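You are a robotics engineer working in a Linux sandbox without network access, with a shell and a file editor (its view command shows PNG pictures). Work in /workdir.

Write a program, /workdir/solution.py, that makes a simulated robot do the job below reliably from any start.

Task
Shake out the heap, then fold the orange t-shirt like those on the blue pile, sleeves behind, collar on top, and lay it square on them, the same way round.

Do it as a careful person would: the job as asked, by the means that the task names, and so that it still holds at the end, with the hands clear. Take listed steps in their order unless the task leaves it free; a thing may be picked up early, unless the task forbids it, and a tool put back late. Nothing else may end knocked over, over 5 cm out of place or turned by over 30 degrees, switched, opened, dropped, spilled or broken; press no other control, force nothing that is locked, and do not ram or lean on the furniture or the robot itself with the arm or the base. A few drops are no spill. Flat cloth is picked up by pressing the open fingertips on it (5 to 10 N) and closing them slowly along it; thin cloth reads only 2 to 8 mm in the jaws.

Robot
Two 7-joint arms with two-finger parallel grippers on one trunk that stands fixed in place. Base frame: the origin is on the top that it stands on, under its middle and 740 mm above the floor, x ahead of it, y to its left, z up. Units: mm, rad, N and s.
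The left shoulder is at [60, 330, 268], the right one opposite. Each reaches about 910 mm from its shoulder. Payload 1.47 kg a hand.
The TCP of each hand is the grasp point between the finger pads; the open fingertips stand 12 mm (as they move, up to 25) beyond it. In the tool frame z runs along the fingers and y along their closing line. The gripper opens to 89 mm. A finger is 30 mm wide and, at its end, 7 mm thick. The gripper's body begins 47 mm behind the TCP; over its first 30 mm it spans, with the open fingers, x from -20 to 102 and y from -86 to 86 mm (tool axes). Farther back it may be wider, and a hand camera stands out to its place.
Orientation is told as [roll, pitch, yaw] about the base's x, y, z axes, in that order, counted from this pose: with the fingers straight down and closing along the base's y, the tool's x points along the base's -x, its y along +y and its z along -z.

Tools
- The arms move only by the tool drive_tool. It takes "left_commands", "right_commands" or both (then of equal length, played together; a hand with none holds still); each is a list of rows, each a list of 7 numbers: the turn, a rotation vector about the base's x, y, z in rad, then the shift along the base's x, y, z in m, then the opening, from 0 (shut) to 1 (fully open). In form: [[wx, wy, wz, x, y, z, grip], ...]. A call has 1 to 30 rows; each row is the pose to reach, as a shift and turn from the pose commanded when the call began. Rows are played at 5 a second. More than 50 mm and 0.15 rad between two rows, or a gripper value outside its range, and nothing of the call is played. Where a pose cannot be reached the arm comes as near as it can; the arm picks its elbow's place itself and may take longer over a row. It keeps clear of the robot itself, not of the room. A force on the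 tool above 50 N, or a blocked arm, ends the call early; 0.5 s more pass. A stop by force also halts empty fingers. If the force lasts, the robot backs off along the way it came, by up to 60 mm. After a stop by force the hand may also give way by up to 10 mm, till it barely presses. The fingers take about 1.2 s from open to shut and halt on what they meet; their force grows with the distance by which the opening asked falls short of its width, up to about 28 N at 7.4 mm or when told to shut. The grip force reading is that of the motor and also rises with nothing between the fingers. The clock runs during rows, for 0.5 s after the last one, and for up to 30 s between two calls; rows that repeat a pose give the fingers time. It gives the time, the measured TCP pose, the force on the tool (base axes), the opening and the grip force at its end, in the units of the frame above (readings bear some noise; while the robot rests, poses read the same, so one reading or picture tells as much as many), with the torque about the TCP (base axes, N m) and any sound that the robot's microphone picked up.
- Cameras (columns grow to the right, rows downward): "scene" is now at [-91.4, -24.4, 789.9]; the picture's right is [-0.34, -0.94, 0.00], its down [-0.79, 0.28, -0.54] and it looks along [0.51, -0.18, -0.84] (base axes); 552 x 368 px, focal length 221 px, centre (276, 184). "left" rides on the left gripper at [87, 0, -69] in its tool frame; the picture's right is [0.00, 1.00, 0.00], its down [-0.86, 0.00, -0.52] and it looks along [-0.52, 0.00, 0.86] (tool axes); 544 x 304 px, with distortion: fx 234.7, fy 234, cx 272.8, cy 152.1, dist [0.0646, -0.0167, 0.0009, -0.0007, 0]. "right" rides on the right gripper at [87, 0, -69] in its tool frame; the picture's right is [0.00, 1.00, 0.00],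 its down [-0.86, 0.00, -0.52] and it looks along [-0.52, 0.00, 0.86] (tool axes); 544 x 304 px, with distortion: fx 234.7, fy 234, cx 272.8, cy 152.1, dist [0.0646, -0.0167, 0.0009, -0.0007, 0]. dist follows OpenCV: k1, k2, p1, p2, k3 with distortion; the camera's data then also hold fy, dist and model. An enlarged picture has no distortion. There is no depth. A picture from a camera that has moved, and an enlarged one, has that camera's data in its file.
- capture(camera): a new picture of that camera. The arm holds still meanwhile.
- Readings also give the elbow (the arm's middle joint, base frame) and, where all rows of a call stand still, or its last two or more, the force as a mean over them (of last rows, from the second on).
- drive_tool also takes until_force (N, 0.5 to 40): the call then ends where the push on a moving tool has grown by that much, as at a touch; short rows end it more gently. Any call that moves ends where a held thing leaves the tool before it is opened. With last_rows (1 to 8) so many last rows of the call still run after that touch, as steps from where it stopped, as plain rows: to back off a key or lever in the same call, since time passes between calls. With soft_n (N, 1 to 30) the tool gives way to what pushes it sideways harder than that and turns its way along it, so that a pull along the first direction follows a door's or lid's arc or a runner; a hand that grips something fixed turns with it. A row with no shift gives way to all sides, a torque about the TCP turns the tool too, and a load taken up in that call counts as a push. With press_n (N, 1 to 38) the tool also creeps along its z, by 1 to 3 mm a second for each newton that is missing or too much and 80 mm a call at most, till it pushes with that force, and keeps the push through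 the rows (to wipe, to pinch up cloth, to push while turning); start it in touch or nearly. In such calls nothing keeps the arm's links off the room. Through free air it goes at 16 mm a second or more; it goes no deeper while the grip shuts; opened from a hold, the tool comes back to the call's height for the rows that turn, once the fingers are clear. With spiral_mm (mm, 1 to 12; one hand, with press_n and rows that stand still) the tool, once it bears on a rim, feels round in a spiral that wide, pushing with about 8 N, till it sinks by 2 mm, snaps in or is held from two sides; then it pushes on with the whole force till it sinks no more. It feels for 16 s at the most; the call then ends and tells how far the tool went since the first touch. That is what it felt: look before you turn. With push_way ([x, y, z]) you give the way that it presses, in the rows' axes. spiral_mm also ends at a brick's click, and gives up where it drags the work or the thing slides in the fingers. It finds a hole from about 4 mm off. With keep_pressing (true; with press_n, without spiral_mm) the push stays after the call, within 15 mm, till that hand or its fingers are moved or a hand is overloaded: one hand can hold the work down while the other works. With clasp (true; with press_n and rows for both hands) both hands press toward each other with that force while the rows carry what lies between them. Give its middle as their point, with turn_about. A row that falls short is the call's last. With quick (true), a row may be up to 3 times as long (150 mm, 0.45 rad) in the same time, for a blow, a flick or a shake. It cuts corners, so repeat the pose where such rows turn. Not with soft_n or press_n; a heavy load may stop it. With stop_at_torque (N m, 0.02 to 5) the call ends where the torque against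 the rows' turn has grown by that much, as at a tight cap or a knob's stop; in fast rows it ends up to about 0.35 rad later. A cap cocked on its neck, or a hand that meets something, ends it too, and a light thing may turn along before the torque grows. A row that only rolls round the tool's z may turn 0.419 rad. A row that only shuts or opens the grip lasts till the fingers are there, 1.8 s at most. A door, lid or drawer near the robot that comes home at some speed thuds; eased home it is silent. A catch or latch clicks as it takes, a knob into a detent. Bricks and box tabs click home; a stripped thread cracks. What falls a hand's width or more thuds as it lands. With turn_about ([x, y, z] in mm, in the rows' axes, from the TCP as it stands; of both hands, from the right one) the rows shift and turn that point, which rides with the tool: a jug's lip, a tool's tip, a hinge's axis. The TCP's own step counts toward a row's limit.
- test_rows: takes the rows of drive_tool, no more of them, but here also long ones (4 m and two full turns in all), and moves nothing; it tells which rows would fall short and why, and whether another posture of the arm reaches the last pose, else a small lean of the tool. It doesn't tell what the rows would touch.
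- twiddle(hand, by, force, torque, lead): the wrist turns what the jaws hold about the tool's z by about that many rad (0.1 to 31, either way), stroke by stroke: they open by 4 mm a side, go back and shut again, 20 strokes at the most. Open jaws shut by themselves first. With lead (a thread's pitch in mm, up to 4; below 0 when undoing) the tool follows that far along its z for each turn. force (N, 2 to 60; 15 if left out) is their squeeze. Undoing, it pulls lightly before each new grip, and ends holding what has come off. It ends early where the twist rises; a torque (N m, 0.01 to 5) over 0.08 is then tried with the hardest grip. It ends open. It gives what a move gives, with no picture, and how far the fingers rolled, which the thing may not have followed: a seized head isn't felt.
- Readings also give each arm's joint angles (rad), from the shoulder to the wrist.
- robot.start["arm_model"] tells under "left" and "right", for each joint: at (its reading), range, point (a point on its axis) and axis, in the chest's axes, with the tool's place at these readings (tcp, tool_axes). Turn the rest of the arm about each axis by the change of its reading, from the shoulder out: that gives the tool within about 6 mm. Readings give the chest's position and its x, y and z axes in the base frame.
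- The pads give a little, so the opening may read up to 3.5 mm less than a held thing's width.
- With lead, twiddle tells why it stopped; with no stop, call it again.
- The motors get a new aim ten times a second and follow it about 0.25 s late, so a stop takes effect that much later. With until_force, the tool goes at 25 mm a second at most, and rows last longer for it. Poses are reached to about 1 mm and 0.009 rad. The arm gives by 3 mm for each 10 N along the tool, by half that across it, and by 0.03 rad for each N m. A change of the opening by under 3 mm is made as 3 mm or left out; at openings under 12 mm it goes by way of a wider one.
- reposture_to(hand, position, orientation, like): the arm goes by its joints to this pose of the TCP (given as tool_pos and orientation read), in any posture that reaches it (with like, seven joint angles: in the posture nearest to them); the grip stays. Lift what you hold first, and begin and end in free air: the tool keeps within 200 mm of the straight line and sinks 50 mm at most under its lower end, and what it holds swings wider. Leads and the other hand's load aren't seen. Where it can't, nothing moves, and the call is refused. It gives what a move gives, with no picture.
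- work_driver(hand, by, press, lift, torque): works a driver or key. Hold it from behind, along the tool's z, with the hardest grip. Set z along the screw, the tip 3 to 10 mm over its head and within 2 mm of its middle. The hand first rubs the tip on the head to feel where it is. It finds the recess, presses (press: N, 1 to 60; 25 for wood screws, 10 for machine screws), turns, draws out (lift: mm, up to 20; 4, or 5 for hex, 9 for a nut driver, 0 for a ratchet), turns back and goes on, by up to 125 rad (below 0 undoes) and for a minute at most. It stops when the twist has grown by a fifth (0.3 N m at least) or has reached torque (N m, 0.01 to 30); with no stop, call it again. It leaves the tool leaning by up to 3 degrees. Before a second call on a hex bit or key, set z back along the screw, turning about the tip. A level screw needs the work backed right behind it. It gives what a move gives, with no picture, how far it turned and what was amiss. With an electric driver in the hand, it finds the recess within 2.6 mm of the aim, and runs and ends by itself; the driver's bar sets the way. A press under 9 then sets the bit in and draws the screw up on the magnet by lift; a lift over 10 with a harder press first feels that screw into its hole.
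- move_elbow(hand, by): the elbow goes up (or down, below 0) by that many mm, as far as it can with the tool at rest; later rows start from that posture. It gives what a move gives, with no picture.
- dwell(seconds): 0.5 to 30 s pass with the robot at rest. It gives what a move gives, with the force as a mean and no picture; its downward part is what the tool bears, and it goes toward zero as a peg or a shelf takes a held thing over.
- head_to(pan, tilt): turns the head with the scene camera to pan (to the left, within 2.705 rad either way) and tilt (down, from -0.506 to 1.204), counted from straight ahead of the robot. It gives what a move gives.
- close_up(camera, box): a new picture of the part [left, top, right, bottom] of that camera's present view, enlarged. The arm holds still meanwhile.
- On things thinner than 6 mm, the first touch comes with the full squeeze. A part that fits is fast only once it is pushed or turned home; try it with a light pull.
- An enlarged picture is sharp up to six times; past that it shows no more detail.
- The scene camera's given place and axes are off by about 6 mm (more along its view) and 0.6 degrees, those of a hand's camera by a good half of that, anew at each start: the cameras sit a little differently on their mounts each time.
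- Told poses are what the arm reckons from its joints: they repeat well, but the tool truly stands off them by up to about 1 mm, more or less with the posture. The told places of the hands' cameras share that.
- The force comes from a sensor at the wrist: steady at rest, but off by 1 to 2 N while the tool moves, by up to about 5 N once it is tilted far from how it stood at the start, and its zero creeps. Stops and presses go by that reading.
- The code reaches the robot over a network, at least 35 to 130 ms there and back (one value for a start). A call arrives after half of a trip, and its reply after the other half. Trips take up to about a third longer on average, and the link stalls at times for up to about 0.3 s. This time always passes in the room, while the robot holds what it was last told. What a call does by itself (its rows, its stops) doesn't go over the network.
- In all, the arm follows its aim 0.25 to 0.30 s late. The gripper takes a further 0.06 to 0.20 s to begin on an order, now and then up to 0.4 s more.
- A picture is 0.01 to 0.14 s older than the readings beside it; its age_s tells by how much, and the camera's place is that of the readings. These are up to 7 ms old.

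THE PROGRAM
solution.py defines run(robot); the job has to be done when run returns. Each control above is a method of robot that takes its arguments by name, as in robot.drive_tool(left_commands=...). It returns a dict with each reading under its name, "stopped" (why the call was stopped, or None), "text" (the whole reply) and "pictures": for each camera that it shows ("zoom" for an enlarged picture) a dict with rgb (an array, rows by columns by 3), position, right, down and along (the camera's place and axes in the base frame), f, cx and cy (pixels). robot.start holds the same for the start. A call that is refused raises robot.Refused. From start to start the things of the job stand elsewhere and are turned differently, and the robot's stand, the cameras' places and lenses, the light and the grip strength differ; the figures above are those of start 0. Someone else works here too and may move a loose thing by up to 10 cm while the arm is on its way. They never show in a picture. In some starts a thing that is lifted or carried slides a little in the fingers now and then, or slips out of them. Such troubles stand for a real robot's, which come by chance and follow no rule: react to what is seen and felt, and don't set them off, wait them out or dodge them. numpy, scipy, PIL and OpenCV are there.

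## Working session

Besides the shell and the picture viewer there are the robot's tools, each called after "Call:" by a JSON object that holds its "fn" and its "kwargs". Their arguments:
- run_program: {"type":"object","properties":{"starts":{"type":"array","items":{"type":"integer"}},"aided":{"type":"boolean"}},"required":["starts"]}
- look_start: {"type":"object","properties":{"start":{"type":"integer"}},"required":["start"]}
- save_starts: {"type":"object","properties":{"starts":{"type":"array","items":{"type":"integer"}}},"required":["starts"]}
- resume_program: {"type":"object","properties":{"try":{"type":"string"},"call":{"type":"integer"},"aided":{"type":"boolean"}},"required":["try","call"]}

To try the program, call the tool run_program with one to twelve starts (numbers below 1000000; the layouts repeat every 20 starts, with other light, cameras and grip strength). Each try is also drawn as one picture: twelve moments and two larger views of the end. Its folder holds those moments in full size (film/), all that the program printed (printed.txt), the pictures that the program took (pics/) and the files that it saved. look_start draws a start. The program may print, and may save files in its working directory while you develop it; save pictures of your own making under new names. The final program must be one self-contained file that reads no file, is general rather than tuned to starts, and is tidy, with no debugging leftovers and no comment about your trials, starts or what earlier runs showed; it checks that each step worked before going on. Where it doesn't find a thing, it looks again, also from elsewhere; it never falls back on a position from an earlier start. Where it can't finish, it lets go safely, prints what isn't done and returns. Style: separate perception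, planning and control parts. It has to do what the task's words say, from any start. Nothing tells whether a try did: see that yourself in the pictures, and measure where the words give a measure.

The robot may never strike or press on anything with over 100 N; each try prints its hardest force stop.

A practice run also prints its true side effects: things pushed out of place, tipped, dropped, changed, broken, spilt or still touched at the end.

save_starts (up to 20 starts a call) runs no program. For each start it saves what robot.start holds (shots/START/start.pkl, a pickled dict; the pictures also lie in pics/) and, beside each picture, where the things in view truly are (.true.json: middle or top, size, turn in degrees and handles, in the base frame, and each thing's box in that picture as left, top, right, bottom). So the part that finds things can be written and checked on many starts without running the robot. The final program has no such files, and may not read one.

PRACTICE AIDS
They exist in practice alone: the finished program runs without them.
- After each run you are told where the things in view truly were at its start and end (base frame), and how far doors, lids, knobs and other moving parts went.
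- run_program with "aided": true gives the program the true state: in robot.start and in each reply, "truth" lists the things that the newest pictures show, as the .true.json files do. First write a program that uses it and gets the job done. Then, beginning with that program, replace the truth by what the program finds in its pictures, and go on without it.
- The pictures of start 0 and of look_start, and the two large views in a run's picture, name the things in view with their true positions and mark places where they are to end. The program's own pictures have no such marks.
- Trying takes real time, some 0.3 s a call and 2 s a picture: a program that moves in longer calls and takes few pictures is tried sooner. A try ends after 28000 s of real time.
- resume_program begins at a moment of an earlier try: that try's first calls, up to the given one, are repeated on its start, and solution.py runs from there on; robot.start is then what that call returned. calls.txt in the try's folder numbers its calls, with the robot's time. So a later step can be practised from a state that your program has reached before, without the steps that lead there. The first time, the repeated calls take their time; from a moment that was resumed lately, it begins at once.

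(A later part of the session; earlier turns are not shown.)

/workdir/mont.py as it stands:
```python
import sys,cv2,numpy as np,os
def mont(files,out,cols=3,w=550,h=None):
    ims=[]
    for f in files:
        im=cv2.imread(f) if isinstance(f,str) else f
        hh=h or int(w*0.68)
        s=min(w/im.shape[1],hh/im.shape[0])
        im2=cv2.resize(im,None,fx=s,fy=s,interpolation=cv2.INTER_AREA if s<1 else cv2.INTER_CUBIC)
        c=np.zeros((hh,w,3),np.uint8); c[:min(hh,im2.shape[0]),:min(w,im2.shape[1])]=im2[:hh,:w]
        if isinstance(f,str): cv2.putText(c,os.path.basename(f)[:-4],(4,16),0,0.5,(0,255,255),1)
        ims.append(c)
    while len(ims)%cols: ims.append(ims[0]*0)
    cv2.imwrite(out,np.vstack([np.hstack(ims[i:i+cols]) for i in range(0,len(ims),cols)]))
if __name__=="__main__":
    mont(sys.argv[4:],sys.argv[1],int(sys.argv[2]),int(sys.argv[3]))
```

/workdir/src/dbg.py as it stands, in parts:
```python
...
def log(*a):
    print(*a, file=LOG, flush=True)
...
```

Call:
{"fn": "run_program", "kwargs": {"starts": [0,22,43,66,85,112], "aided": true}}

```text
start 0: the program ran to its end; ended at 156 s after 89 calls; force stops 0; side effects: none; picture: runs/011_start0/film.png
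truly, at the start (base frame, mm): orange t-shirt middle [392.0, -119.0, 32.0], its own corners (two of the hem, then the upper outer ends) [[471.0, -115.0, 1.0], [399.0, -124.0, 1.0], [343.0, -21.0, 1.0], [447.0, -196.0, 1.0]], the middle of its top edge [308.0, -97.0, 5.0], 20% lying open
truly, at the end (base frame, mm): orange t-shirt middle [366.0, 368.0, 52.0], its own corners (two of the hem, then the upper outer ends) [[268.0, 276.0, 21.0], [235.0, 328.0, 19.0], [351.0, 431.0, 52.0], [409.0, 332.0, 50.0]], the middle of its top edge [305.0, 338.0, 57.0], 28% lying open; folded blue t-shirt middle [375.0, 380.0, 31.0], turned 124.0 degrees; folded blue t-shirt middle [371.0, 375.0, 10.0], turned 121.0 degrees; yellow dish towel middle [180.0, 691.0, 29.0], its own corners [[67.0, 745.0, 6.0], [165.0, 699.0, 1.0], [259.0, 643.0, 1.0], [150.0, 630.0, 1.0]], 16% lying open
a hand fell short by 113 mm

start 22: the program ran to its end; ended at 180 s after 109 calls; force stops 0; side effects: pressed on room door with the arm or base; pressed on wally- with the arm or base; picture: runs/011_start22/film.png
truly, at the start (base frame, mm): orange t-shirt middle [392.0, -119.0, 32.0], its own corners (two of the hem, then the upper outer ends) [[471.0, -115.0, 1.0], [399.0, -124.0, 1.0], [343.0, -21.0, 1.0], [447.0, -196.0, 1.0]], the middle of its top edge [308.0, -97.0, 5.0], 20% lying open
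truly, at the end (base frame, mm): orange t-shirt middle [378.0, -36.0, 7.0], its own corners (two of the hem, then the upper outer ends) [[160.0, -65.0, 11.0], [163.0, 11.0, 22.0], [453.0, -4.0, 15.0], [451.0, -107.0, 27.0]], the middle of its top edge [576.0, -34.0, 2.0], 54% lying open; folded blue t-shirt middle [367.0, 308.0, 31.0], turned 93.0 degrees; folded blue t-shirt middle [355.0, 302.0, 10.0], turned 91.0 degrees; yellow dish towel middle [181.0, 691.0, 29.0], its own corners [[67.0, 745.0, 6.0], [165.0, 699.0, 1.0], [259.0, 643.0, 1.0], [150.0, 630.0, 1.0]], 16% lying open
stopped in row 6 (left hand): the arm was blocked (upper arm
stopped in row 6 (left hand): the arm was blocked (upper arm
stopped in row 6 (left hand): the arm was blocked (upper arm
stopped in row 6 (left hand): the arm was blocked (upper arm
stopped in row 6 (left hand): the arm was blocked (upper arm
stopped in row 6 (left hand): the arm was blocked (upper arm
not done

start 43: the program ran to its end; ended at 187 s after 109 calls; force stops 0; side effects: none; picture: runs/011_start43/film.png
truly, at the start (base frame, mm): orange t-shirt middle [392.0, -119.0, 32.0], its own corners (two of the hem, then the upper outer ends) [[471.0, -115.0, 1.0], [399.0, -124.0, 1.0], [343.0, -21.0, 1.0], [447.0, -196.0, 1.0]], the middle of its top edge [308.0, -97.0, 5.0], 20% lying open; folded blue t-shirt middle [419.0, 251.0, 31.0], turned 96.0 degrees; folded blue t-shirt middle [407.0, 242.0, 10.0], turned 93.0 degrees
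truly, at the end (base frame, mm): orange t-shirt middle [400.0, 257.0, 52.0], its own corners (two of the hem, then the upper outer ends) [[284.0, 232.0, 12.0], [278.0, 307.0, 11.0], [417.0, 300.0, 60.0], [406.0, 187.0, 50.0]], the middle of its top edge [329.0, 235.0, 57.0], 28% lying open; folded blue t-shirt middle [419.0, 251.0, 31.0], turned 96.0 degrees; folded blue t-shirt middle [407.0, 242.0, 10.0], turned 93.0 degrees; yellow dish towel middle [180.0, 691.0, 29.0], its own corners [[67.0, 745.0, 6.0], [165.0, 699.0, 1.0], [259.0, 643.0, 1.0], [150.0, 630.0, 1.0]], 16% lying open
a hand fell short by 117 mm

start 66: the program ran to its end; ended at 144 s after 79 calls; force stops 0; side effects: none; picture: runs/011_start66/film.png
truly, at the start (base frame, mm): orange t-shirt middle [392.0, -119.0, 32.0], its own corners (two of the hem, then the upper outer ends) [[471.0, -115.0, 1.0], [399.0, -124.0, 1.0], [343.0, -21.0, 1.0], [447.0, -196.0, 1.0]], the middle of its top edge [308.0, -97.0, 5.0], 20% lying open
truly, at the end (base frame, mm): orange t-shirt middle [392.0, -25.0, 8.0], its own corners (two of the hem, then the upper outer ends) [[175.0, -63.0, 10.0], [174.0, -4.0, 15.0], [472.0, -42.0, 9.0], [470.0, -56.0, 25.0]], the middle of its top edge [589.0, -14.0, 2.0], 54% lying open; folded blue t-shirt middle [446.0, 333.0, 31.0], turned 90.0 degrees; folded blue t-shirt middle [436.0, 330.0, 10.0], turned 88.0 degrees
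stopped in row 6 (left hand): the arm was blocked (upper arm
CRASH Trouble('stopped in row 1 (left hand): the arm was blocked (upper arm on somethi

start 85: the program ran to its end; ended at 214 s after 118 calls; force stops 0; side effects: none; picture: runs/011_start85/film.png
truly, at the start (base frame, mm): orange t-shirt middle [398.0, -101.0, 32.0], its own corners (two of the hem, then the upper outer ends) [[319.0, -105.0, 1.0], [391.0, -96.0, 1.0], [447.0, -199.0, 1.0], [343.0, -24.0, 1.0]], the middle of its top edge [482.0, -123.0, 5.0], 20% lying open
truly, at the end (base frame, mm): orange t-shirt middle [351.0, 381.0, 55.0], its own corners (two of the hem, then the upper outer ends) [[222.0, 387.0, 12.0], [236.0, 446.0, 27.0], [407.0, 381.0, 55.0], [362.0, 319.0, 66.0]], the middle of its top edge [294.0, 415.0, 71.0], 26% lying open; folded blue t-shirt middle [361.0, 370.0, 31.0], turned 75.0 degrees; folded blue t-shirt middle [351.0, 370.0, 10.0], turned 73.0 degrees
stopped in row 2 (left hand): the arm was blocked (arm near

start 112: the program ran to its end; ended at 302 s after 159 calls; force stops 0; side effects: none; picture: runs/011_start112/film.png
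truly, at the start (base frame, mm): orange t-shirt middle [392.0, -119.0, 32.0], its own corners (two of the hem, then the upper outer ends) [[471.0, -115.0, 1.0], [399.0, -124.0, 1.0], [343.0, -21.0, 1.0], [447.0, -196.0, 1.0]], the middle of its top edge [308.0, -97.0, 5.0], 20% lying open; folded blue t-shirt middle [401.0, 180.0, 31.0], turned 61.0 degrees; folded blue t-shirt middle [392.0, 177.0, 10.0], turned 58.0 degrees
truly, at the end (base frame, mm): orange t-shirt middle [377.0, -229.0, 6.0], its own corners (two of the hem, then the upper outer ends) [[167.0, -329.0, 2.0], [199.0, -63.0, 2.0], [512.0, -53.0, 1.0], [389.0, -261.0, 17.0]], the middle of its top edge [562.0, -279.0, 2.0], 78% lying open; yellow dish towel middle [181.0, 691.0, 29.0], its own corners [[67.0, 745.0, 6.0], [165.0, 699.0, 1.0], [259.0, 643.0, 1.0], [150.0, 630.0, 1.0]], 16% lying open; folded blue t-shirt middle [401.0, 180.0, 31.0], turned 61.0 degrees; folded blue t-shirt middle [392.0, 177.0, 10.0], turned 58.0 degrees
stopped in row 1 (left hand): the arm was blocked (arm near 
a hand fell short by 39 mm
not done
```

```bash
cd /workdir; cat > sheet.py <<'E'
import sys,glob
from mont import mont
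# sheet.py out cols w dirs... [-f regex]
import re
a=sys.argv[1:]; rx=None
if '-f' in a: i=a.index('-f'); rx=a[i+1]; a=a[:i]
out,cols,w=a[0],int(a[1]),int(a[2]); files=[]
import numpy as np
for d in a[3:]:
    fs=[f for f in sorted(glob.glob(d+'/d[0-9]*.png')) if not rx or re.search(rx,f.split('/')[-1])]
    files+=fs+[np.zeros((10,10,3),np.uint8)]*((-len(fs))%cols)
mont(files,out,cols,w,int(w*0.8))
E
cat > lg.sh <<'E'
grep -v -e capture -e close_up runs/$1/log.txt | sed -E 's/drive_tool //; s/ F [-0-9.]+ [-0-9.]+ / Fz/g' | cut -c1-${2:-200}
E
sh lg.sh 011_start0 210; python3 sheet.py tmp/m.png 6 330 runs/011_start0
```

```text
wall 19:53:34 {'end': 'B', 'short': 0, 'inset': 10}
[1] t=2.6 real=3  |l 380 480 300 Fz-0.2 w88.8 q 0.1 -0.5 -0.4 2.2 -0.2 1.3 -1.4 |r 380 -480 300 Fz0.0 w88.8 q -0.8 -0.4 0.3 2.2 0.1 1.3 1.5
[2] head_to t=4.0 real=2  |l 380 480 300 Fz-0.2 w88.8 q 0.1 -0.5 -0.4 2.2 -0.2 1.3 -1.4 |r 380 -480 300 Fz-0.1 w88.8 q -0.8 -0.4 0.3 2.2 0.1 1.3 1.5
[6] t=6.7 real=3  |l 373 428 304 Fz-0.4 w88.8 q 0.2 -0.5 -0.6 2.3 0.1 1.4 -1.8 |r 380 -480 300 Fz0.1 w88.8 q -0.8 -0.4 0.3 2.2 0.1 1.3 1.5
[8] t=8.1 real=2  |l 383 342 322 Fz0.0 w88.8 q 0.2 -0.6 -0.2 2.3 -0.0 1.4 -1.4 |r 380 -480 300 Fz-0.1 w88.8 q -0.8 -0.4 0.3 2.2 0.1 1.3 1.5
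  pile [384. 378.] 124 187 227 37
[10] t=9.6 real=2  |l 379 480 300 Fz-0.2 w88.8 q 0.0 -0.5 -0.4 2.2 -0.2 1.3 -1.4 |r 380 -480 300 Fz-0.1 w88.8 q -0.8 -0.4 0.3 2.2 0.1 1.3 1.5
  SHOW 1 spread 0.345 0.569 [ 345. -187.   20.    0.  400.] [ 274. -132.  -31.  270.    0.] print 0.0
  TRUTH spread [[471, -115, 1], [399, -124, 1], [343, -21, 1], [447, -196, 1]] neck [308.0, -97.0, 5.0] open 0.2 top 111.0 {}
  PILE [375.0, 380.0, 31.0] 124.0
[12] t=12.7 real=4  |l 379 480 300 Fz-0.3 w88.8 q 0.0 -0.5 -0.4 2.2 -0.2 1.3 -1.4 |r 352 -73 334 Fz-0.4 w88.8 q -0.4 -0.6 1.0 2.0 0.1 1.4 1.5
  SHOW 2 tips  print 0.0
[14] t=15.1 real=3  |l 341 -26 130 Fz0.0 w55.5 q 0.5 0.1 0.4 2.2 -0.0 0.8 -0.6 |r 454 -201 130 Fz0.2 w54.5 q -0.5 -0.1 0.9 2.4 0.1 0.8 1.3
  shift left [4. 4.] 0.028
  shift right [-2. -0.] 0.018
[17] t=17.0 real=8  |l 346 -22 30 Fz-0.1 w55.5 q 0.5 0.3 0.3 2.3 -0.2 0.5 -0.5 |r 451 -201 29 Fz0.3 w54.5 q -0.4 0.3 0.7 2.4 -0.4 0.5 1.6
[18] t=25.7 real=123  |l 347 -24 26 Fz8.7 w4.8 q 0.5 0.3 0.3 2.3 -0.2 0.5 -0.5 |r 454 -200 29 Fz6.2 w6.0 q -0.4 0.3 0.7 2.5 -0.4 0.5 1.6
[19] t=29.1 real=54  |l 378 85 478 Fz-0.3 w4.8 q 0.4 -0.1 0.2 1.4 0.0 1.8 -1.4 |r 377 -124 478 Fz-0.3 w5.2 q -0.5 -0.3 0.8 1.5 0.3 1.9 1.9
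[20] t=30.8 real=22  |l 378 84 478 Fz-0.3 w4.4 q 0.4 -0.1 0.2 1.4 0.0 1.8 -1.4 |r 378 -124 478 Fz-0.4 w5.2 q -0.5 -0.3 0.8 1.5 0.3 1.9 1.9
[21] t=36.6 real=60 stopped in row 3 (right hand): the force on the tool changed by as much as was asked; the commanded pose now l |l 378 202 478 Fz-0.6 w4.8 q 0.3 -0.3 0.1 1.6 0.0 1.8 -1.7 |r 377 -240 478 Fz-0
[22] t=37.4 real=7  |l 381 197 480 Fz-0.4 w4.4 q 0.3 -0.3 0.1 1.6 0.0 1.8 -1.7 |r 380 -238 480 Fz-0.2 w5.2 q -0.6 -0.4 0.5 1.6 0.2 1.9 1.6
[23] t=39.1 real=18  |l 380 197 480 Fz-0.7 w4.4 q 0.3 -0.3 0.0 1.6 0.0 1.8 -1.7 |r 380 -238 480 Fz-0.6 w5.2 q -0.5 -0.4 0.5 1.6 0.2 1.9 1.6
  TRUTH tips [[389, -175, 194], [364, 118, 209], [380, 196, 475], [379, -233, 453]] neck [365.0, -27.0, 359.0] open 0.13 top 481.0 {}
[25] t=44.3 real=51  |l 550 198 75 Fz-0.6 w4.4 q 0.3 0.3 0.0 2.1 0.0 0.7 -1.8 |r 550 -238 75 Fz0.0 w5.2 q -0.6 0.4 0.8 2.1 -0.4 0.8 2.1
[26] t=46.4 real=17  |l 572 198 175 Fz-0.3 w44.0 q 0.2 0.2 0.0 1.9 -0.0 1.0 -1.8 |r 571 -238 176 Fz-0.3 w44.0 q -0.6 0.3 0.9 1.9 -0.3 1.0 2.0
[27] t=48.8 real=10  |l 380 480 300 Fz0.1 w44.0 q -0.1 -0.4 -0.3 2.2 -0.1 1.3 -1.5 |r 380 -481 301 Fz0.0 w44.0 q -1.0 -0.5 0.4 2.2 0.2 1.3 1.0
  SHOW 4 spread 0.934 0.962 [372. -40.   0.   0. 400.] [374. -37.   0.  -1.  56.] print 0.0
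  TRUTH spread [[374, -166, 4], [364, 121, 2], [593, 191, -26], [591, -232, 7]] neck [485.0, -23.0, 6.0] open 0.57 top 33.0 {}
  PILE [375.0, 380.0, 31.0] 124.0
  SHOW 5 hem  print 0.0
[29] t=51.7 real=3  |l 385 145 221 Fz-0.2 w44.0 q 0.3 -0.3 0.2 2.4 0.1 1.1 -1.1 |r 392 -196 221 Fz-0.2 w44.0 q -0.1 -0.4 0.5 2.4 0.2 1.1 -1.0
[30] t=53.2 real=2  |l 386 98 130 Fz-0.1 w40.8 q 0.3 -0.1 0.3 2.4 0.0 0.8 -1.0 |r 394 -156 129 Fz-0.1 w40.8 q -0.0 -0.2 0.5 2.5 0.1 0.8 -1.2
  shift left [-2.  2.] 0.013
  shift right [-10.  -4.] 0.023
  edges (582.0, -428.0) [-2.20e+00 -1.52e-01  3.20e+00  3.00e-03  5.00e-03 -7.00e-03]
[33] t=55.0 real=5  |l 385 100 30 Fz0.0 w40.8 q 0.3 0.2 0.3 2.5 -0.1 0.5 -0.8 |r 384 -160 29 Fz0.1 w40.8 q -0.0 0.1 0.5 2.6 -0.1 0.4 -1.0
[34] t=59.0 real=42  |l 388 99 27 Fz6.7 w4.0 q 0.3 0.2 0.3 2.5 -0.1 0.4 -0.8 |r 387 -159 27 Fz7.7 w4.0 q -0.0 0.1 0.5 2.6 -0.1 0.4 -1.0
[35] t=61.9 real=39  |l 376 103 477 Fz-0.5 w4.0 q 0.3 -0.2 0.3 1.5 0.1 1.8 -1.0 |r 377 -142 478 Fz-0.2 w4.0 q -0.0 -0.3 0.4 1.6 0.1 1.8 -1.2
[36] t=63.2 real=15  |l 377 120 478 Fz-0.5 w4.0 q 0.3 -0.2 0.3 1.5 0.1 1.8 -1.0 |r 377 -160 478 Fz-0.2 w4.0 q -0.0 -0.3 0.4 1.6 0.1 1.8 -1.2
[37] t=64.1 real=8  |l 377 117 478 Fz-0.4 w4.0 q 0.3 -0.2 0.3 1.5 0.1 1.8 -1.0 |r 377 -156 479 Fz-0.2 w4.0 q -0.0 -0.3 0.4 1.6 0.1 1.8 -1.2
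[38] t=65.5 real=17  |l 375 116 478 Fz-0.5 w4.0 q 0.3 -0.2 0.3 1.5 0.1 1.8 -1.0 |r 376 -155 479 Fz-0.2 w4.0 q -0.0 -0.3 0.4 1.6 0.1 1.8 -1.2
  TRUTH hem [[376, -163, 462], [375, 140, 450], [396, 168, 131], [369, -182, 132]] neck [388.0, -27.0, 61.0] open 0.13 top 477.0 {}
[40] t=70.7 real=51  |l 202 116 53 Fz0.1 w4.0 q 0.6 -0.4 0.5 3.0 0.4 0.5 -0.8 |r 202 -156 53 Fz-0.2 w4.0 q 0.4 -0.6 0.7 3.0 0.6 0.7 -1.1
[41] t=72.8 real=14  |l 180 117 153 Fz-0.1 w44.0 q 0.6 -0.7 0.5 2.8 0.3 1.1 -0.8 |r 180 -156 153 Fz0.1 w43.6 q 0.3 -0.8 0.6 2.8 0.4 1.3 -1.0
[42] t=74.4 real=3  |l 376 481 297 Fz-0.1 w44.0 q 0.1 -0.5 -0.4 2.3 -0.2 1.3 -1.4 |r 378 -480 298 Fz0.1 w43.6 q -0.2 -0.4 -0.2 2.3 -0.1 1.3 -1.5
  SHOW 7 spread 0.926 0.949 [161. -16.  -3.   0. 400.] [168. -19.  -3. 312. 203.] print 0.0
  TRUTH spread [[162, -160, 8], [166, 137, 2], [461, 131, 7], [449, -180, 1]] neck [583.0, -27.0, 3.0] open 0.91 top 30.0 {}
  PILE [375.0, 380.0, 31.0] 124.0
  SHOW 8 side 68 33 print 0.0
  TRUTH side [[162, -160, 8], [166, 137, 2], [461, 131, 7], [449, -180, 1]] neck [583.0, -27.0, 3.0] open 0.91 top 30.0 {}
  PILE [375.0, 380.0, 31.0] 124.0
[44] t=78.5 real=6  |l 430 151 130 Fz0.1 w41.2 q 0.1 -0.1 0.3 2.4 0.0 0.8 0.4 |r 189 123 130 Fz-0.2 w40.4 q -0.5 -0.8 1.7 2.1 0.9 1.1 0.7
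  shift left [-6.  8.] 0.011
  shift right [-6.  2.] 0.014
  edges (580.0, -428.0) [-4.680e+00  1.150e-01  8.312e+00  1.000e-03  8.000e-03  0.000e+00]
[47] t=80.4 real=5  |l 424 159 31 Fz-0.1 w40.8 q 0.1 0.2 0.3 2.5 -0.1 0.5 0.5 |r 184 125 31 Fz0.1 w40.4 q -0.8 -0.7 2.0 2.2 0.9 0.8 0.7
[48] t=84.2 real=42  |l 426 156 26 Fz7.1 w3.6 q 0.1 0.2 0.3 2.5 -0.1 0.5 0.5 |r 184 126 27 Fz7.0 w3.2 q -0.8 -0.7 2.1 2.2 0.9 0.8 0.7
[49] t=86.5 real=20  |l 419 24 31 Fz0.6 w3.6 q 0.4 0.4 0.3 2.2 -0.2 0.6 0.8 |r 182 59 33 Fz1.3 w3.2 q -0.6 -0.6 1.9 2.4 0.9 0.7 0.7
[50] t=88.6 real=14  |l 418 6 130 Fz-0.4 w35.6 q 0.3 0.2 0.4 2.1 -0.1 0.9 0.8 |r 181 41 133 Fz0.0 w36.4 q -0.1 -0.6 1.3 2.4 0.7 1.0 0.8
[51] t=90.7 real=2  |l 377 482 298 Fz-0.3 w35.6 q -0.1 -0.5 -0.3 2.3 -0.1 1.3 -0.4 |r 379 -481 299 Fz-0.1 w36.4 q -0.4 -0.4 -0.1 2.2 -0.0 1.3 -0.4
  SHOW 9 left folded 0.961 [150.  -5.  -2.  91.  95.] print 0.0
  TRUTH left folded [[158, -146, 9], [170, 45, 16], [462, 57, 25], [449, -180, 1]] neck [580.0, -19.0, 2.0] open 0.75 top 35.0 {}
  PILE [375.0, 380.0, 31.0] 124.0
  SHOW 10 side 27 84 print 0.0
  TRUTH side [[158, -146, 9], [170, 45, 16], [462, 57, 25], [449, -180, 1]] neck [580.0, -19.0, 2.0] open 0.75 top 35.0 {}
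  PILE [375.0, 380.0, 31.0] 124.0
[53] t=94.7 real=3  |l 177 -145 130 Fz-0.4 w38.8 q 0.4 0.3 1.0 2.1 -0.4 0.9 1.5 |r 425 -220 130 Fz0.1 w39.2 q -0.2 -0.2 0.5 2.5 0.1 0.8 0.3
  shift left [-0.  6.] 0.025
  shift right [-0.  2.] 0.039
  edges (580.0, -424.0) [-4.184e+00  1.065e+00  3.853e+00  3.000e-03  6.000e-03 -2.000e-03]
[56] t=96.4 real=5  |l 177 -139 30 Fz0.0 w38.8 q 0.5 0.5 0.8 2.2 -0.6 0.7 1.7 |r 425 -218 30 Fz0.4 w39.2 q -0.2 0.1 0.5 2.6 -0.1 0.4 0.5
[57] t=104.1 real=85  |l 178 -140 28 Fz5.7 w6.8 q 0.5 0.5 0.8 2.2 -0.6 0.7 1.7 |r 427 -217 28 Fz6.5 w2.8 q -0.2 0.1 0.5 2.6 -0.1 0.4 0.5
[58] t=106.4 real=23  |l 181 -86 34 Fz3.0 w4.0 q 0.4 0.4 0.9 2.4 -0.5 0.6 1.6 |r 436 -52 33 Fz1.0 w2.8 q 0.1 0.4 0.5 2.2 -0.3 0.6 0.9
[59] t=108.5 real=21  |l 182 -66 132 Fz-0.4 w36.0 q 0.0 -0.1 1.2 2.4 0.2 0.8 1.1 |r 437 -34 132 Fz0.0 w35.6 q 0.1 0.2 0.6 2.1 -0.1 0.9 0.8
[60] t=110.6 real=7  |l 380 482 298 Fz-0.3 w36.0 q -0.1 -0.4 -0.2 2.2 -0.1 1.3 -0.4 |r 378 -482 298 Fz0.2 w35.6 q -0.4 -0.4 -0.1 2.3 -0.0 1.3 -0.3
  SHOW 11 strip 439 210 87 print 0.0
  TRUTH strip [[162, -71, 27], [168, 33, 16], [460, 48, 24], [454, -81, 23]] neck [578.0, -29.0, 2.0] open 0.56 top 34.0 {}
  PILE [375.0, 380.0, 31.0] 124.0
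[64] t=112.8 real=3  |l 364 431 304 Fz-0.1 w88.4 q 0.2 -0.6 -0.6 2.3 0.1 1.4 -1.8 |r 378 -481 298 Fz0.4 w35.6 q -0.4 -0.4 -0.1 2.3 -0.0 1.3 -0.3
[66] t=114.2 real=2  |l 377 345 323 Fz-0.5 w88.4 q 0.2 -0.6 -0.2 2.3 -0.0 1.4 -1.4 |r 378 -481 298 Fz0.4 w35.6 q -0.4 -0.4 -0.1 2.3 -0.0 1.3 -0.3
  pile [384. 378.] 124 187 227 37
  SHOW 13 drape  print 0.0
[68] t=117.5 real=5  |l 564 51 211 Fz-0.3 w42.0 q 0.3 0.4 0.3 1.6 -0.1 1.2 2.1 |r 542 -124 210 Fz0.0 w41.6 q -0.1 0.2 0.6 1.8 -0.1 1.1 2.2
[69] t=119.6 real=3  |l 564 51 130 Fz-0.2 w42.0 q 0.3 0.5 0.2 1.7 -0.1 1.0 2.1 |r 542 -124 130 Fz0.1 w41.6 q -0.1 0.3 0.5 2.0 -0.2 0.9 2.2
  shift left [2. 4.] 0.012
  shift right [-0. -0.] 0.018
  edges (580.0, -424.0) [-4.697e+00  7.710e-01  4.608e+00  3.000e-03  6.000e-03 -0.000e+00]
[72] t=121.3 real=5  |l 566 55 33 Fz-0.2 w42.0 q 0.3 0.6 0.2 1.8 -0.2 0.8 2.1 |r 542 -124 33 Fz0.2 w41.6 q -0.1 0.5 0.5 2.0 -0.4 0.7 2.3
[73] t=129.4 real=83  |l 567 53 29 Fz8.3 w8.8 q 0.3 0.6 0.2 1.8 -0.2 0.8 2.1 |r 544 -123 29 Fz6.7 w4.4 q -0.0 0.5 0.5 2.0 -0.4 0.7 2.3
[74] t=133.5 real=57  |l 332 78 489 Fz-0.8 w3.6 q 0.3 -0.2 0.3 1.5 0.1 1.9 2.1 |r 308 -102 489 Fz-0.4 w3.6 q -0.0 -0.4 0.5 1.6 0.2 1.9 2.2
  TRUTH strip [[277, -19, 86], [284, 13, 74], [294, 81, 368], [272, -78, 392]] neck [333.0, -6.0, 474.0] open 0.09 top 477.0 {}
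[76] t=137.5 real=47  |l 238 390 480 Fz-0.4 w3.6 q 0.1 -0.7 -0.2 1.8 -0.1 2.1 2.1 |r 336 239 479 Fz-0.5 w3.6 q 0.5 0.5 1.0 1.0 -0.5 1.4 2.3
  TRUTH over [[271, 314, 80], [251, 326, 63], [207, 360, 358], [305, 235, 385]] neck [291.0, 329.0, 469.0] open 0.09 top 476.0 {}
[78] t=141.4 real=39  |l 437 522 235 Fz-0.5 w3.6 q 0.1 -0.2 -0.6 2.2 -0.1 1.1 1.8 |r 535 371 235 Fz-0.7 w3.6 q 0.6 1.0 0.7 0.9 -0.9 0.5 2.3
  TRUTH turn [[268, 275, 21], [235, 328, 19], [400, 485, 114], [483, 374, 153]] neck [491.0, 463.0, 229.0] open 0.36 top 242.0 {}
  PILE [375.0, 380.0, 31.0] 124.0
[80] t=144.4 real=33  |l 284 420 79 Fz1.5 w3.6 q -0.0 -0.6 -0.5 3.0 -0.4 0.7 2.1 |r 383 270 81 Fz2.7 w3.6 q 0.7 1.0 0.7 1.1 -0.7 1.2 2.3
  TRUTH down [[268, 275, 21], [235, 328, 18], [351, 431, 52], [410, 332, 50]] neck [334.0, 356.0, 72.0] open 0.28 top 86.0 {}
  PILE [375.0, 380.0, 31.0] 124.0
[82] t=146.8 real=23  |l 268 410 179 Fz-0.5 w35.6 q 0.1 -0.7 -0.4 2.7 -0.2 1.3 2.1 |r 366 259 179 Fz0.0 w35.6 q 0.7 0.9 0.8 1.1 -0.6 1.4 2.3
[83] t=148.2 real=3  |l 326 370 246 Fz-0.5 w62.8 q 0.2 -0.7 -0.2 2.5 -0.3 1.4 2.1 |r 367 259 179 Fz0.1 w35.6 q 0.7 0.9 0.8 1.1 -0.6 1.4 2.3
  TROUBLE a hand fell short by 113 mm
[84] t=149.5 real=2  |l 326 370 246 Fz-0.6 w44.8 q 0.2 -0.7 -0.3 2.5 -0.2 1.4 2.0 |r 366 260 179 Fz0.2 w44.4 q 0.7 0.9 0.8 1.1 -0.6 1.4 2.3
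[85] t=152.2 real=3  |l 380 481 300 Fz-0.4 w44.8 q 0.2 -0.5 -0.5 2.2 -0.2 1.4 1.8 |r 380 -480 300 Fz-0.1 w44.4 q -0.5 -0.4 0.1 2.2 0.0 1.3 0.5
[86] t=154.3 real=2  |l 392 321 325 Fz-0.1 w88.4 q 0.3 -0.4 -0.0 2.2 -0.3 1.5 2.0 |r 380 -480 300 Fz0.2 w44.4 q -0.5 -0.4 0.0 2.2 0.0 1.3 0.5
  RESULT [-38.   1.] -6 231 218 0.83
[88] t=155.7 real=1  |l 380 479 300 Fz-0.6 w88.4 q 0.2 -0.5 -0.5 2.2 -0.3 1.4 1.5 |r 381 -480 300 Fz-0.1 w44.4 q -0.5 -0.4 0.1 2.2 0.0 1.3 0.5
  TRUTH end [[268, 276, 21], [235, 328, 19], [351, 431, 52], [409, 332, 50]] neck [305.0, 338.0, 57.0] open 0.28 top 85.0 {}
  PILE [375.0, 380.0, 31.0] 124.0
wall 20:13:08
```

View /workdir/tmp/m.png

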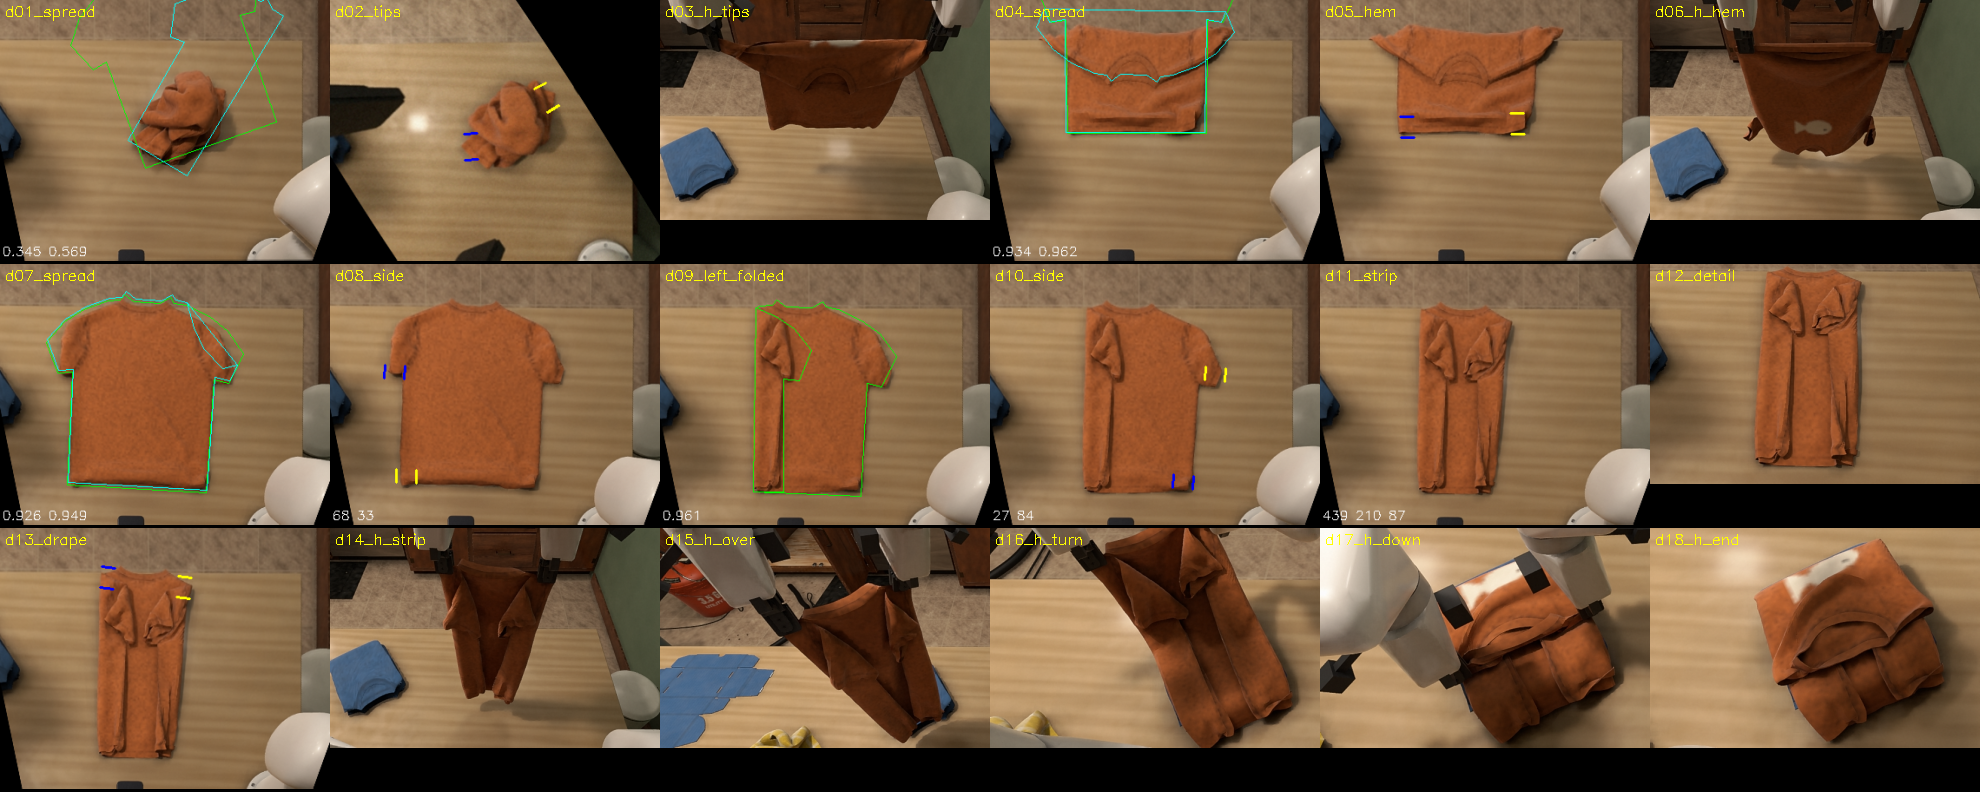

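```bash
cd /workdir && python3 sheet.py tmp/m.png 7 285 runs/011_start43 runs/011_start85;  python3 sheet.py tmp/m2.png 7 285 runs/011_start22 runs/011_start66 -f '^d(0|1[0-4])'; for s in 43 85 22 66; do echo == $s; sh lg.sh 011_start$s 230 | grep -B2 -e TROUBLE | head -9;  grep -e SHOW -e RESULT -e pile runs/011_start$s/log.txt | grep -v -e "tips  " -e "hem  " | cut -c1-110 | head -18; done
```

```text
== 43
[101] t=175.2 real=21  |l 331 328 183 Fz0.1 w36.0 q -1.8 1.4 2.2 2.6 -0.9 1.7 2.6 |r 348 160 182 Fz-0.8 w36.0 q 0.4 0.5 0.8 1.7 -0.4 1.1 2.8
[102] t=176.6 real=3  |l 364 271 244 Fz0.2 w62.9 q -1.5 1.1 2.3 2.4 -0.9 1.7 2.6 |r 348 160 182 Fz-0.1 w36.0 q 0.4 0.5 0.8 1.7 -0.4 1.1 2.8
  TROUBLE a hand fell short by 117 mm
  pile [424. 246.] 96 181 220 36
  SHOW 1 spread 0.345 0.563 [ 334. -167.   17.    0.  400.] [ 724. -145.  158.  270.    0.] print 0.0
  SHOW 4 spread 0.895 0.943 [352. -99.  -0.   0. 400.] [ 351. -106.    2.    4.   43.] print 0.0
  SHOW 7 spread 0.836 0.901 [ 235. -115.    2.    0.  400.] [ 235. -103.   -3.  311.  137.] print 0.0
  SHOW 8 shoulders  print 0.0
  SHOW 10 spread 0.946 0.964 [ 177. -128.    5.    0.  400.] [ 180. -126.    5.  313.  207.] print 0.0
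  SHOW 11 side 86 37 print 0.0
  SHOW 12 left folded 0.965 [ 169. -108.    3.   89.   98.] print 0.0
  SHOW 13 left folded 0.968 [171. -17.   1.  92. 106.] print 0.0
  SHOW 14 side 37 84 print 0.0
  SHOW 15 strip 433 198 92 print 0.0
  pile [418. 252.] 96 180 215 41
  SHOW 17 drape  print 0.0
  RESULT [-25.   5.] -5 204 207 0.88
== 85
[110] t=201.5 real=25  |l 304 463 178 Fz-0.1 w36.0 q 0.2 -0.8 -0.6 2.7 -0.5 1.1 1.2 |r 268 317 179 Fz-0.3 w36.0 q 1.0 0.9 0.6 1.0 -0.4 1.4 3.0
[111] t=203.7 real=5 stopped in row 2 (left hand): the arm was blocked (arm near the other arm); the commanded pose is now the meas |l 337 389 249 Fz0.0 w88.8 q 1.3 -1.2 -0.8 2.4 -0.9 1.9 2.3 |r 271 317 180 Fz0.4 w36.0 q 1.0 0.9 0
  TROUBLE stopped in row 2 (left hand): the arm was blocked (arm near the other arm); the commanded pose is now the measured one
  pile [363. 370.] 76 178 213 38
  SHOW 1 spread 0.387 0.638 [ 342. -173.   11.    0.  400.] [752. -72. 170. 273.   6.] print 0.0
  SHOW 4 spread 0.934 0.954 [364. -14.   0.   0. 400.] [362. -21.   0.   1.  66.] print 0.0
  SHOW 7 spread 0.926 0.959 [168. -22.   0.   0. 400.] [169. -23.   1.  81. 176.] print 3484.0
  SHOW 8 side  print 3484.0
  SHOW 10 spread 0.928 0.945 [ 419. -268.   95.    0.  400.] [ 409. -266.   92.  270.  156.] print 0.0
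  SHOW 11 shoulders  print 0.0
  SHOW 13 spread 0.927 0.968 [155. -16.  -2.   0. 400.] [152. -24.  -2. 269. 159.] print 0.0
  SHOW 14 side 115 47 print 0.0
  SHOW 15 left folded 0.933 [147.  -6.   0.  84.  70.] print 0.0
  SHOW 16 side 44 50 print 0.0
  SHOW 17 strip 435 181 94 print 0.0
  pile [362. 371.] 76 179 215 37
  SHOW 19 drape  print 0.0
  RESULT [-23.   2.] 4 216 188 0.84
== 22
  SHOW 16 half  print 0.0
[77] t=137.8 real=5 stopped in row 6 (left hand): the arm was blocked (upper arm on something outside); the commanded pose is now  |l 227 144 230 Fz1.1 w39.2 q -0.3 -1.0 0.8 2.5 0.6 1.6 1.4 |r 182 -134 213 Fz-0.2 w38.4 q -0.3 -1.2
  TROUBLE stopped in row 6 (left hand): the arm was blocked (upper arm on something outside); the commanded pose is now the measured one
--
  SHOW 19 half  print 0.0
[83] t=146.1 real=5 stopped in row 6 (left hand): the arm was blocked (upper arm on something outside); the commanded pose is now  |l 211 132 226 Fz-0.5 w39.2 q -0.3 -1.1 0.9 2.5 0.6 1.7 1.6 |r 208 -178 230 Fz-0.4 w39.7 q -0.3 -1.
  TROUBLE stopped in row 6 (left hand): the arm was blocked (upper arm on something outside); the commanded pose is now the measured one
[84] t=148.3 real=2 stopped in row 2 (left hand): the arm was blocked (upper arm on something outside); the commanded pose is now  |l 226 132 226 Fz-0.1 w45.1 q -0.3 -1.1 0.9 2.5 0.6 1.7 1.6 |r 209 -178 230 Fz0.0 w45.6 q -0.4 -1.1
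  TROUBLE 2 stopped in row 2 (left hand): the arm was blocked (upper arm on something outside); the commanded pose is now the measured one
  pile [369. 311.] 94 183 221 37
  SHOW 1 spread 0.343 0.557 [ 339. -176.   17.    0.  400.] [ 261. -122.  -33.  270.    0.] print 0.0
  SHOW 4 spread 0.892 0.943 [361. -46.  -0.   0. 400.] [265. -48.  -1. 180. 131.] print 0.0
  SHOW 5 shoulders  print 0.0
  SHOW 7 spread 0.803 0.934 [274. -54.   2.   0. 400.] [275. -51.   2.   0.  43.] print 0.0
  SHOW 10 spread 0.932 0.955 [159. -26.  -2.   0. 400.] [158. -28.  -3. 276. 183.] print 0.0
  SHOW 11 side 90 40 print 0.0
  SHOW 12 left folded 0.952 [153.  -6.  -3.  90.  82.] print 0.0
  SHOW 13 side 39 80 print 0.0
  SHOW 14 strip 435 194 92 print 0.0
  SHOW 16 half  print 0.0
  SHOW 17 strip 435 194 92 print 0.0
  SHOW 19 half  print 0.0
  SHOW 20 strip 435 194 92 print 0.0
  SHOW 22 half  print 0.0
  SHOW 23 strip 435 194 92 print 0.0
  SHOW 25 half  print 0.0
  SHOW 26 strip 435 194 92 print 0.0
== 66
  SHOW 16 half  print 0.0
[77] t=141.7 real=2 stopped in row 6 (left hand): the arm was blocked (upper arm on something outside); the commanded pose is now  |l 207 106 221 Fz-0.7 w39.2 q -0.1 -1.0 0.9 2.5 0.6 1.6 1.7 |r 207 -159 223 Fz0.1 w39.2 q -0.0 -0.9
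  TROUBLE stopped in row 6 (left hand): the arm was blocked (upper arm on something outside); the commanded pose is now the measured one
[78] t=142.6 real=1 stopped in row 2 (left hand): the arm was blocked (upper arm on something outside); the commanded pose is now  |l 208 107 220 Fz0.0 w45.1 q -0.1 -1.0 0.8 2.5 0.6 1.6 1.7 |r 208 -159 224 Fz0.0 w45.1 q -0.1 -0.9 
  TROUBLE 2 stopped in row 2 (left hand): the arm was blocked (upper arm on something outside); the commanded pose is now the measured one
  pile [449. 327.] 90 182 218 37
  SHOW 1 spread 0.344 0.540 [ 334. -177.   17.    0.  400.] [ 257. -114.  -37.  270.    0.] print 0.0
  SHOW 4 spread 0.869 0.922 [361. -20.  -6.   0. 400.] [358. -32.  -1.   4.  38.] print 0.0
  SHOW 7 spread 0.888 0.926 [165. -14.   0.   0. 400.] [165.  -3.  -0.  94. 150.] print 0.0
  SHOW 8 shoulders  print 0.0
  SHOW 10 spread 0.945 0.964 [174. -37.   3.   0. 400.] [174. -35.   2. 299. 216.] print 0.0
  SHOW 11 side 111 38 print 0.0
  SHOW 12 left folded 0.972 [165. -17.   0.  91.  93.] print 0.0
  SHOW 13 side 44 97 print 0.0
  SHOW 14 strip 433 188 94 print 0.0
  SHOW 16 half  print 0.0
```

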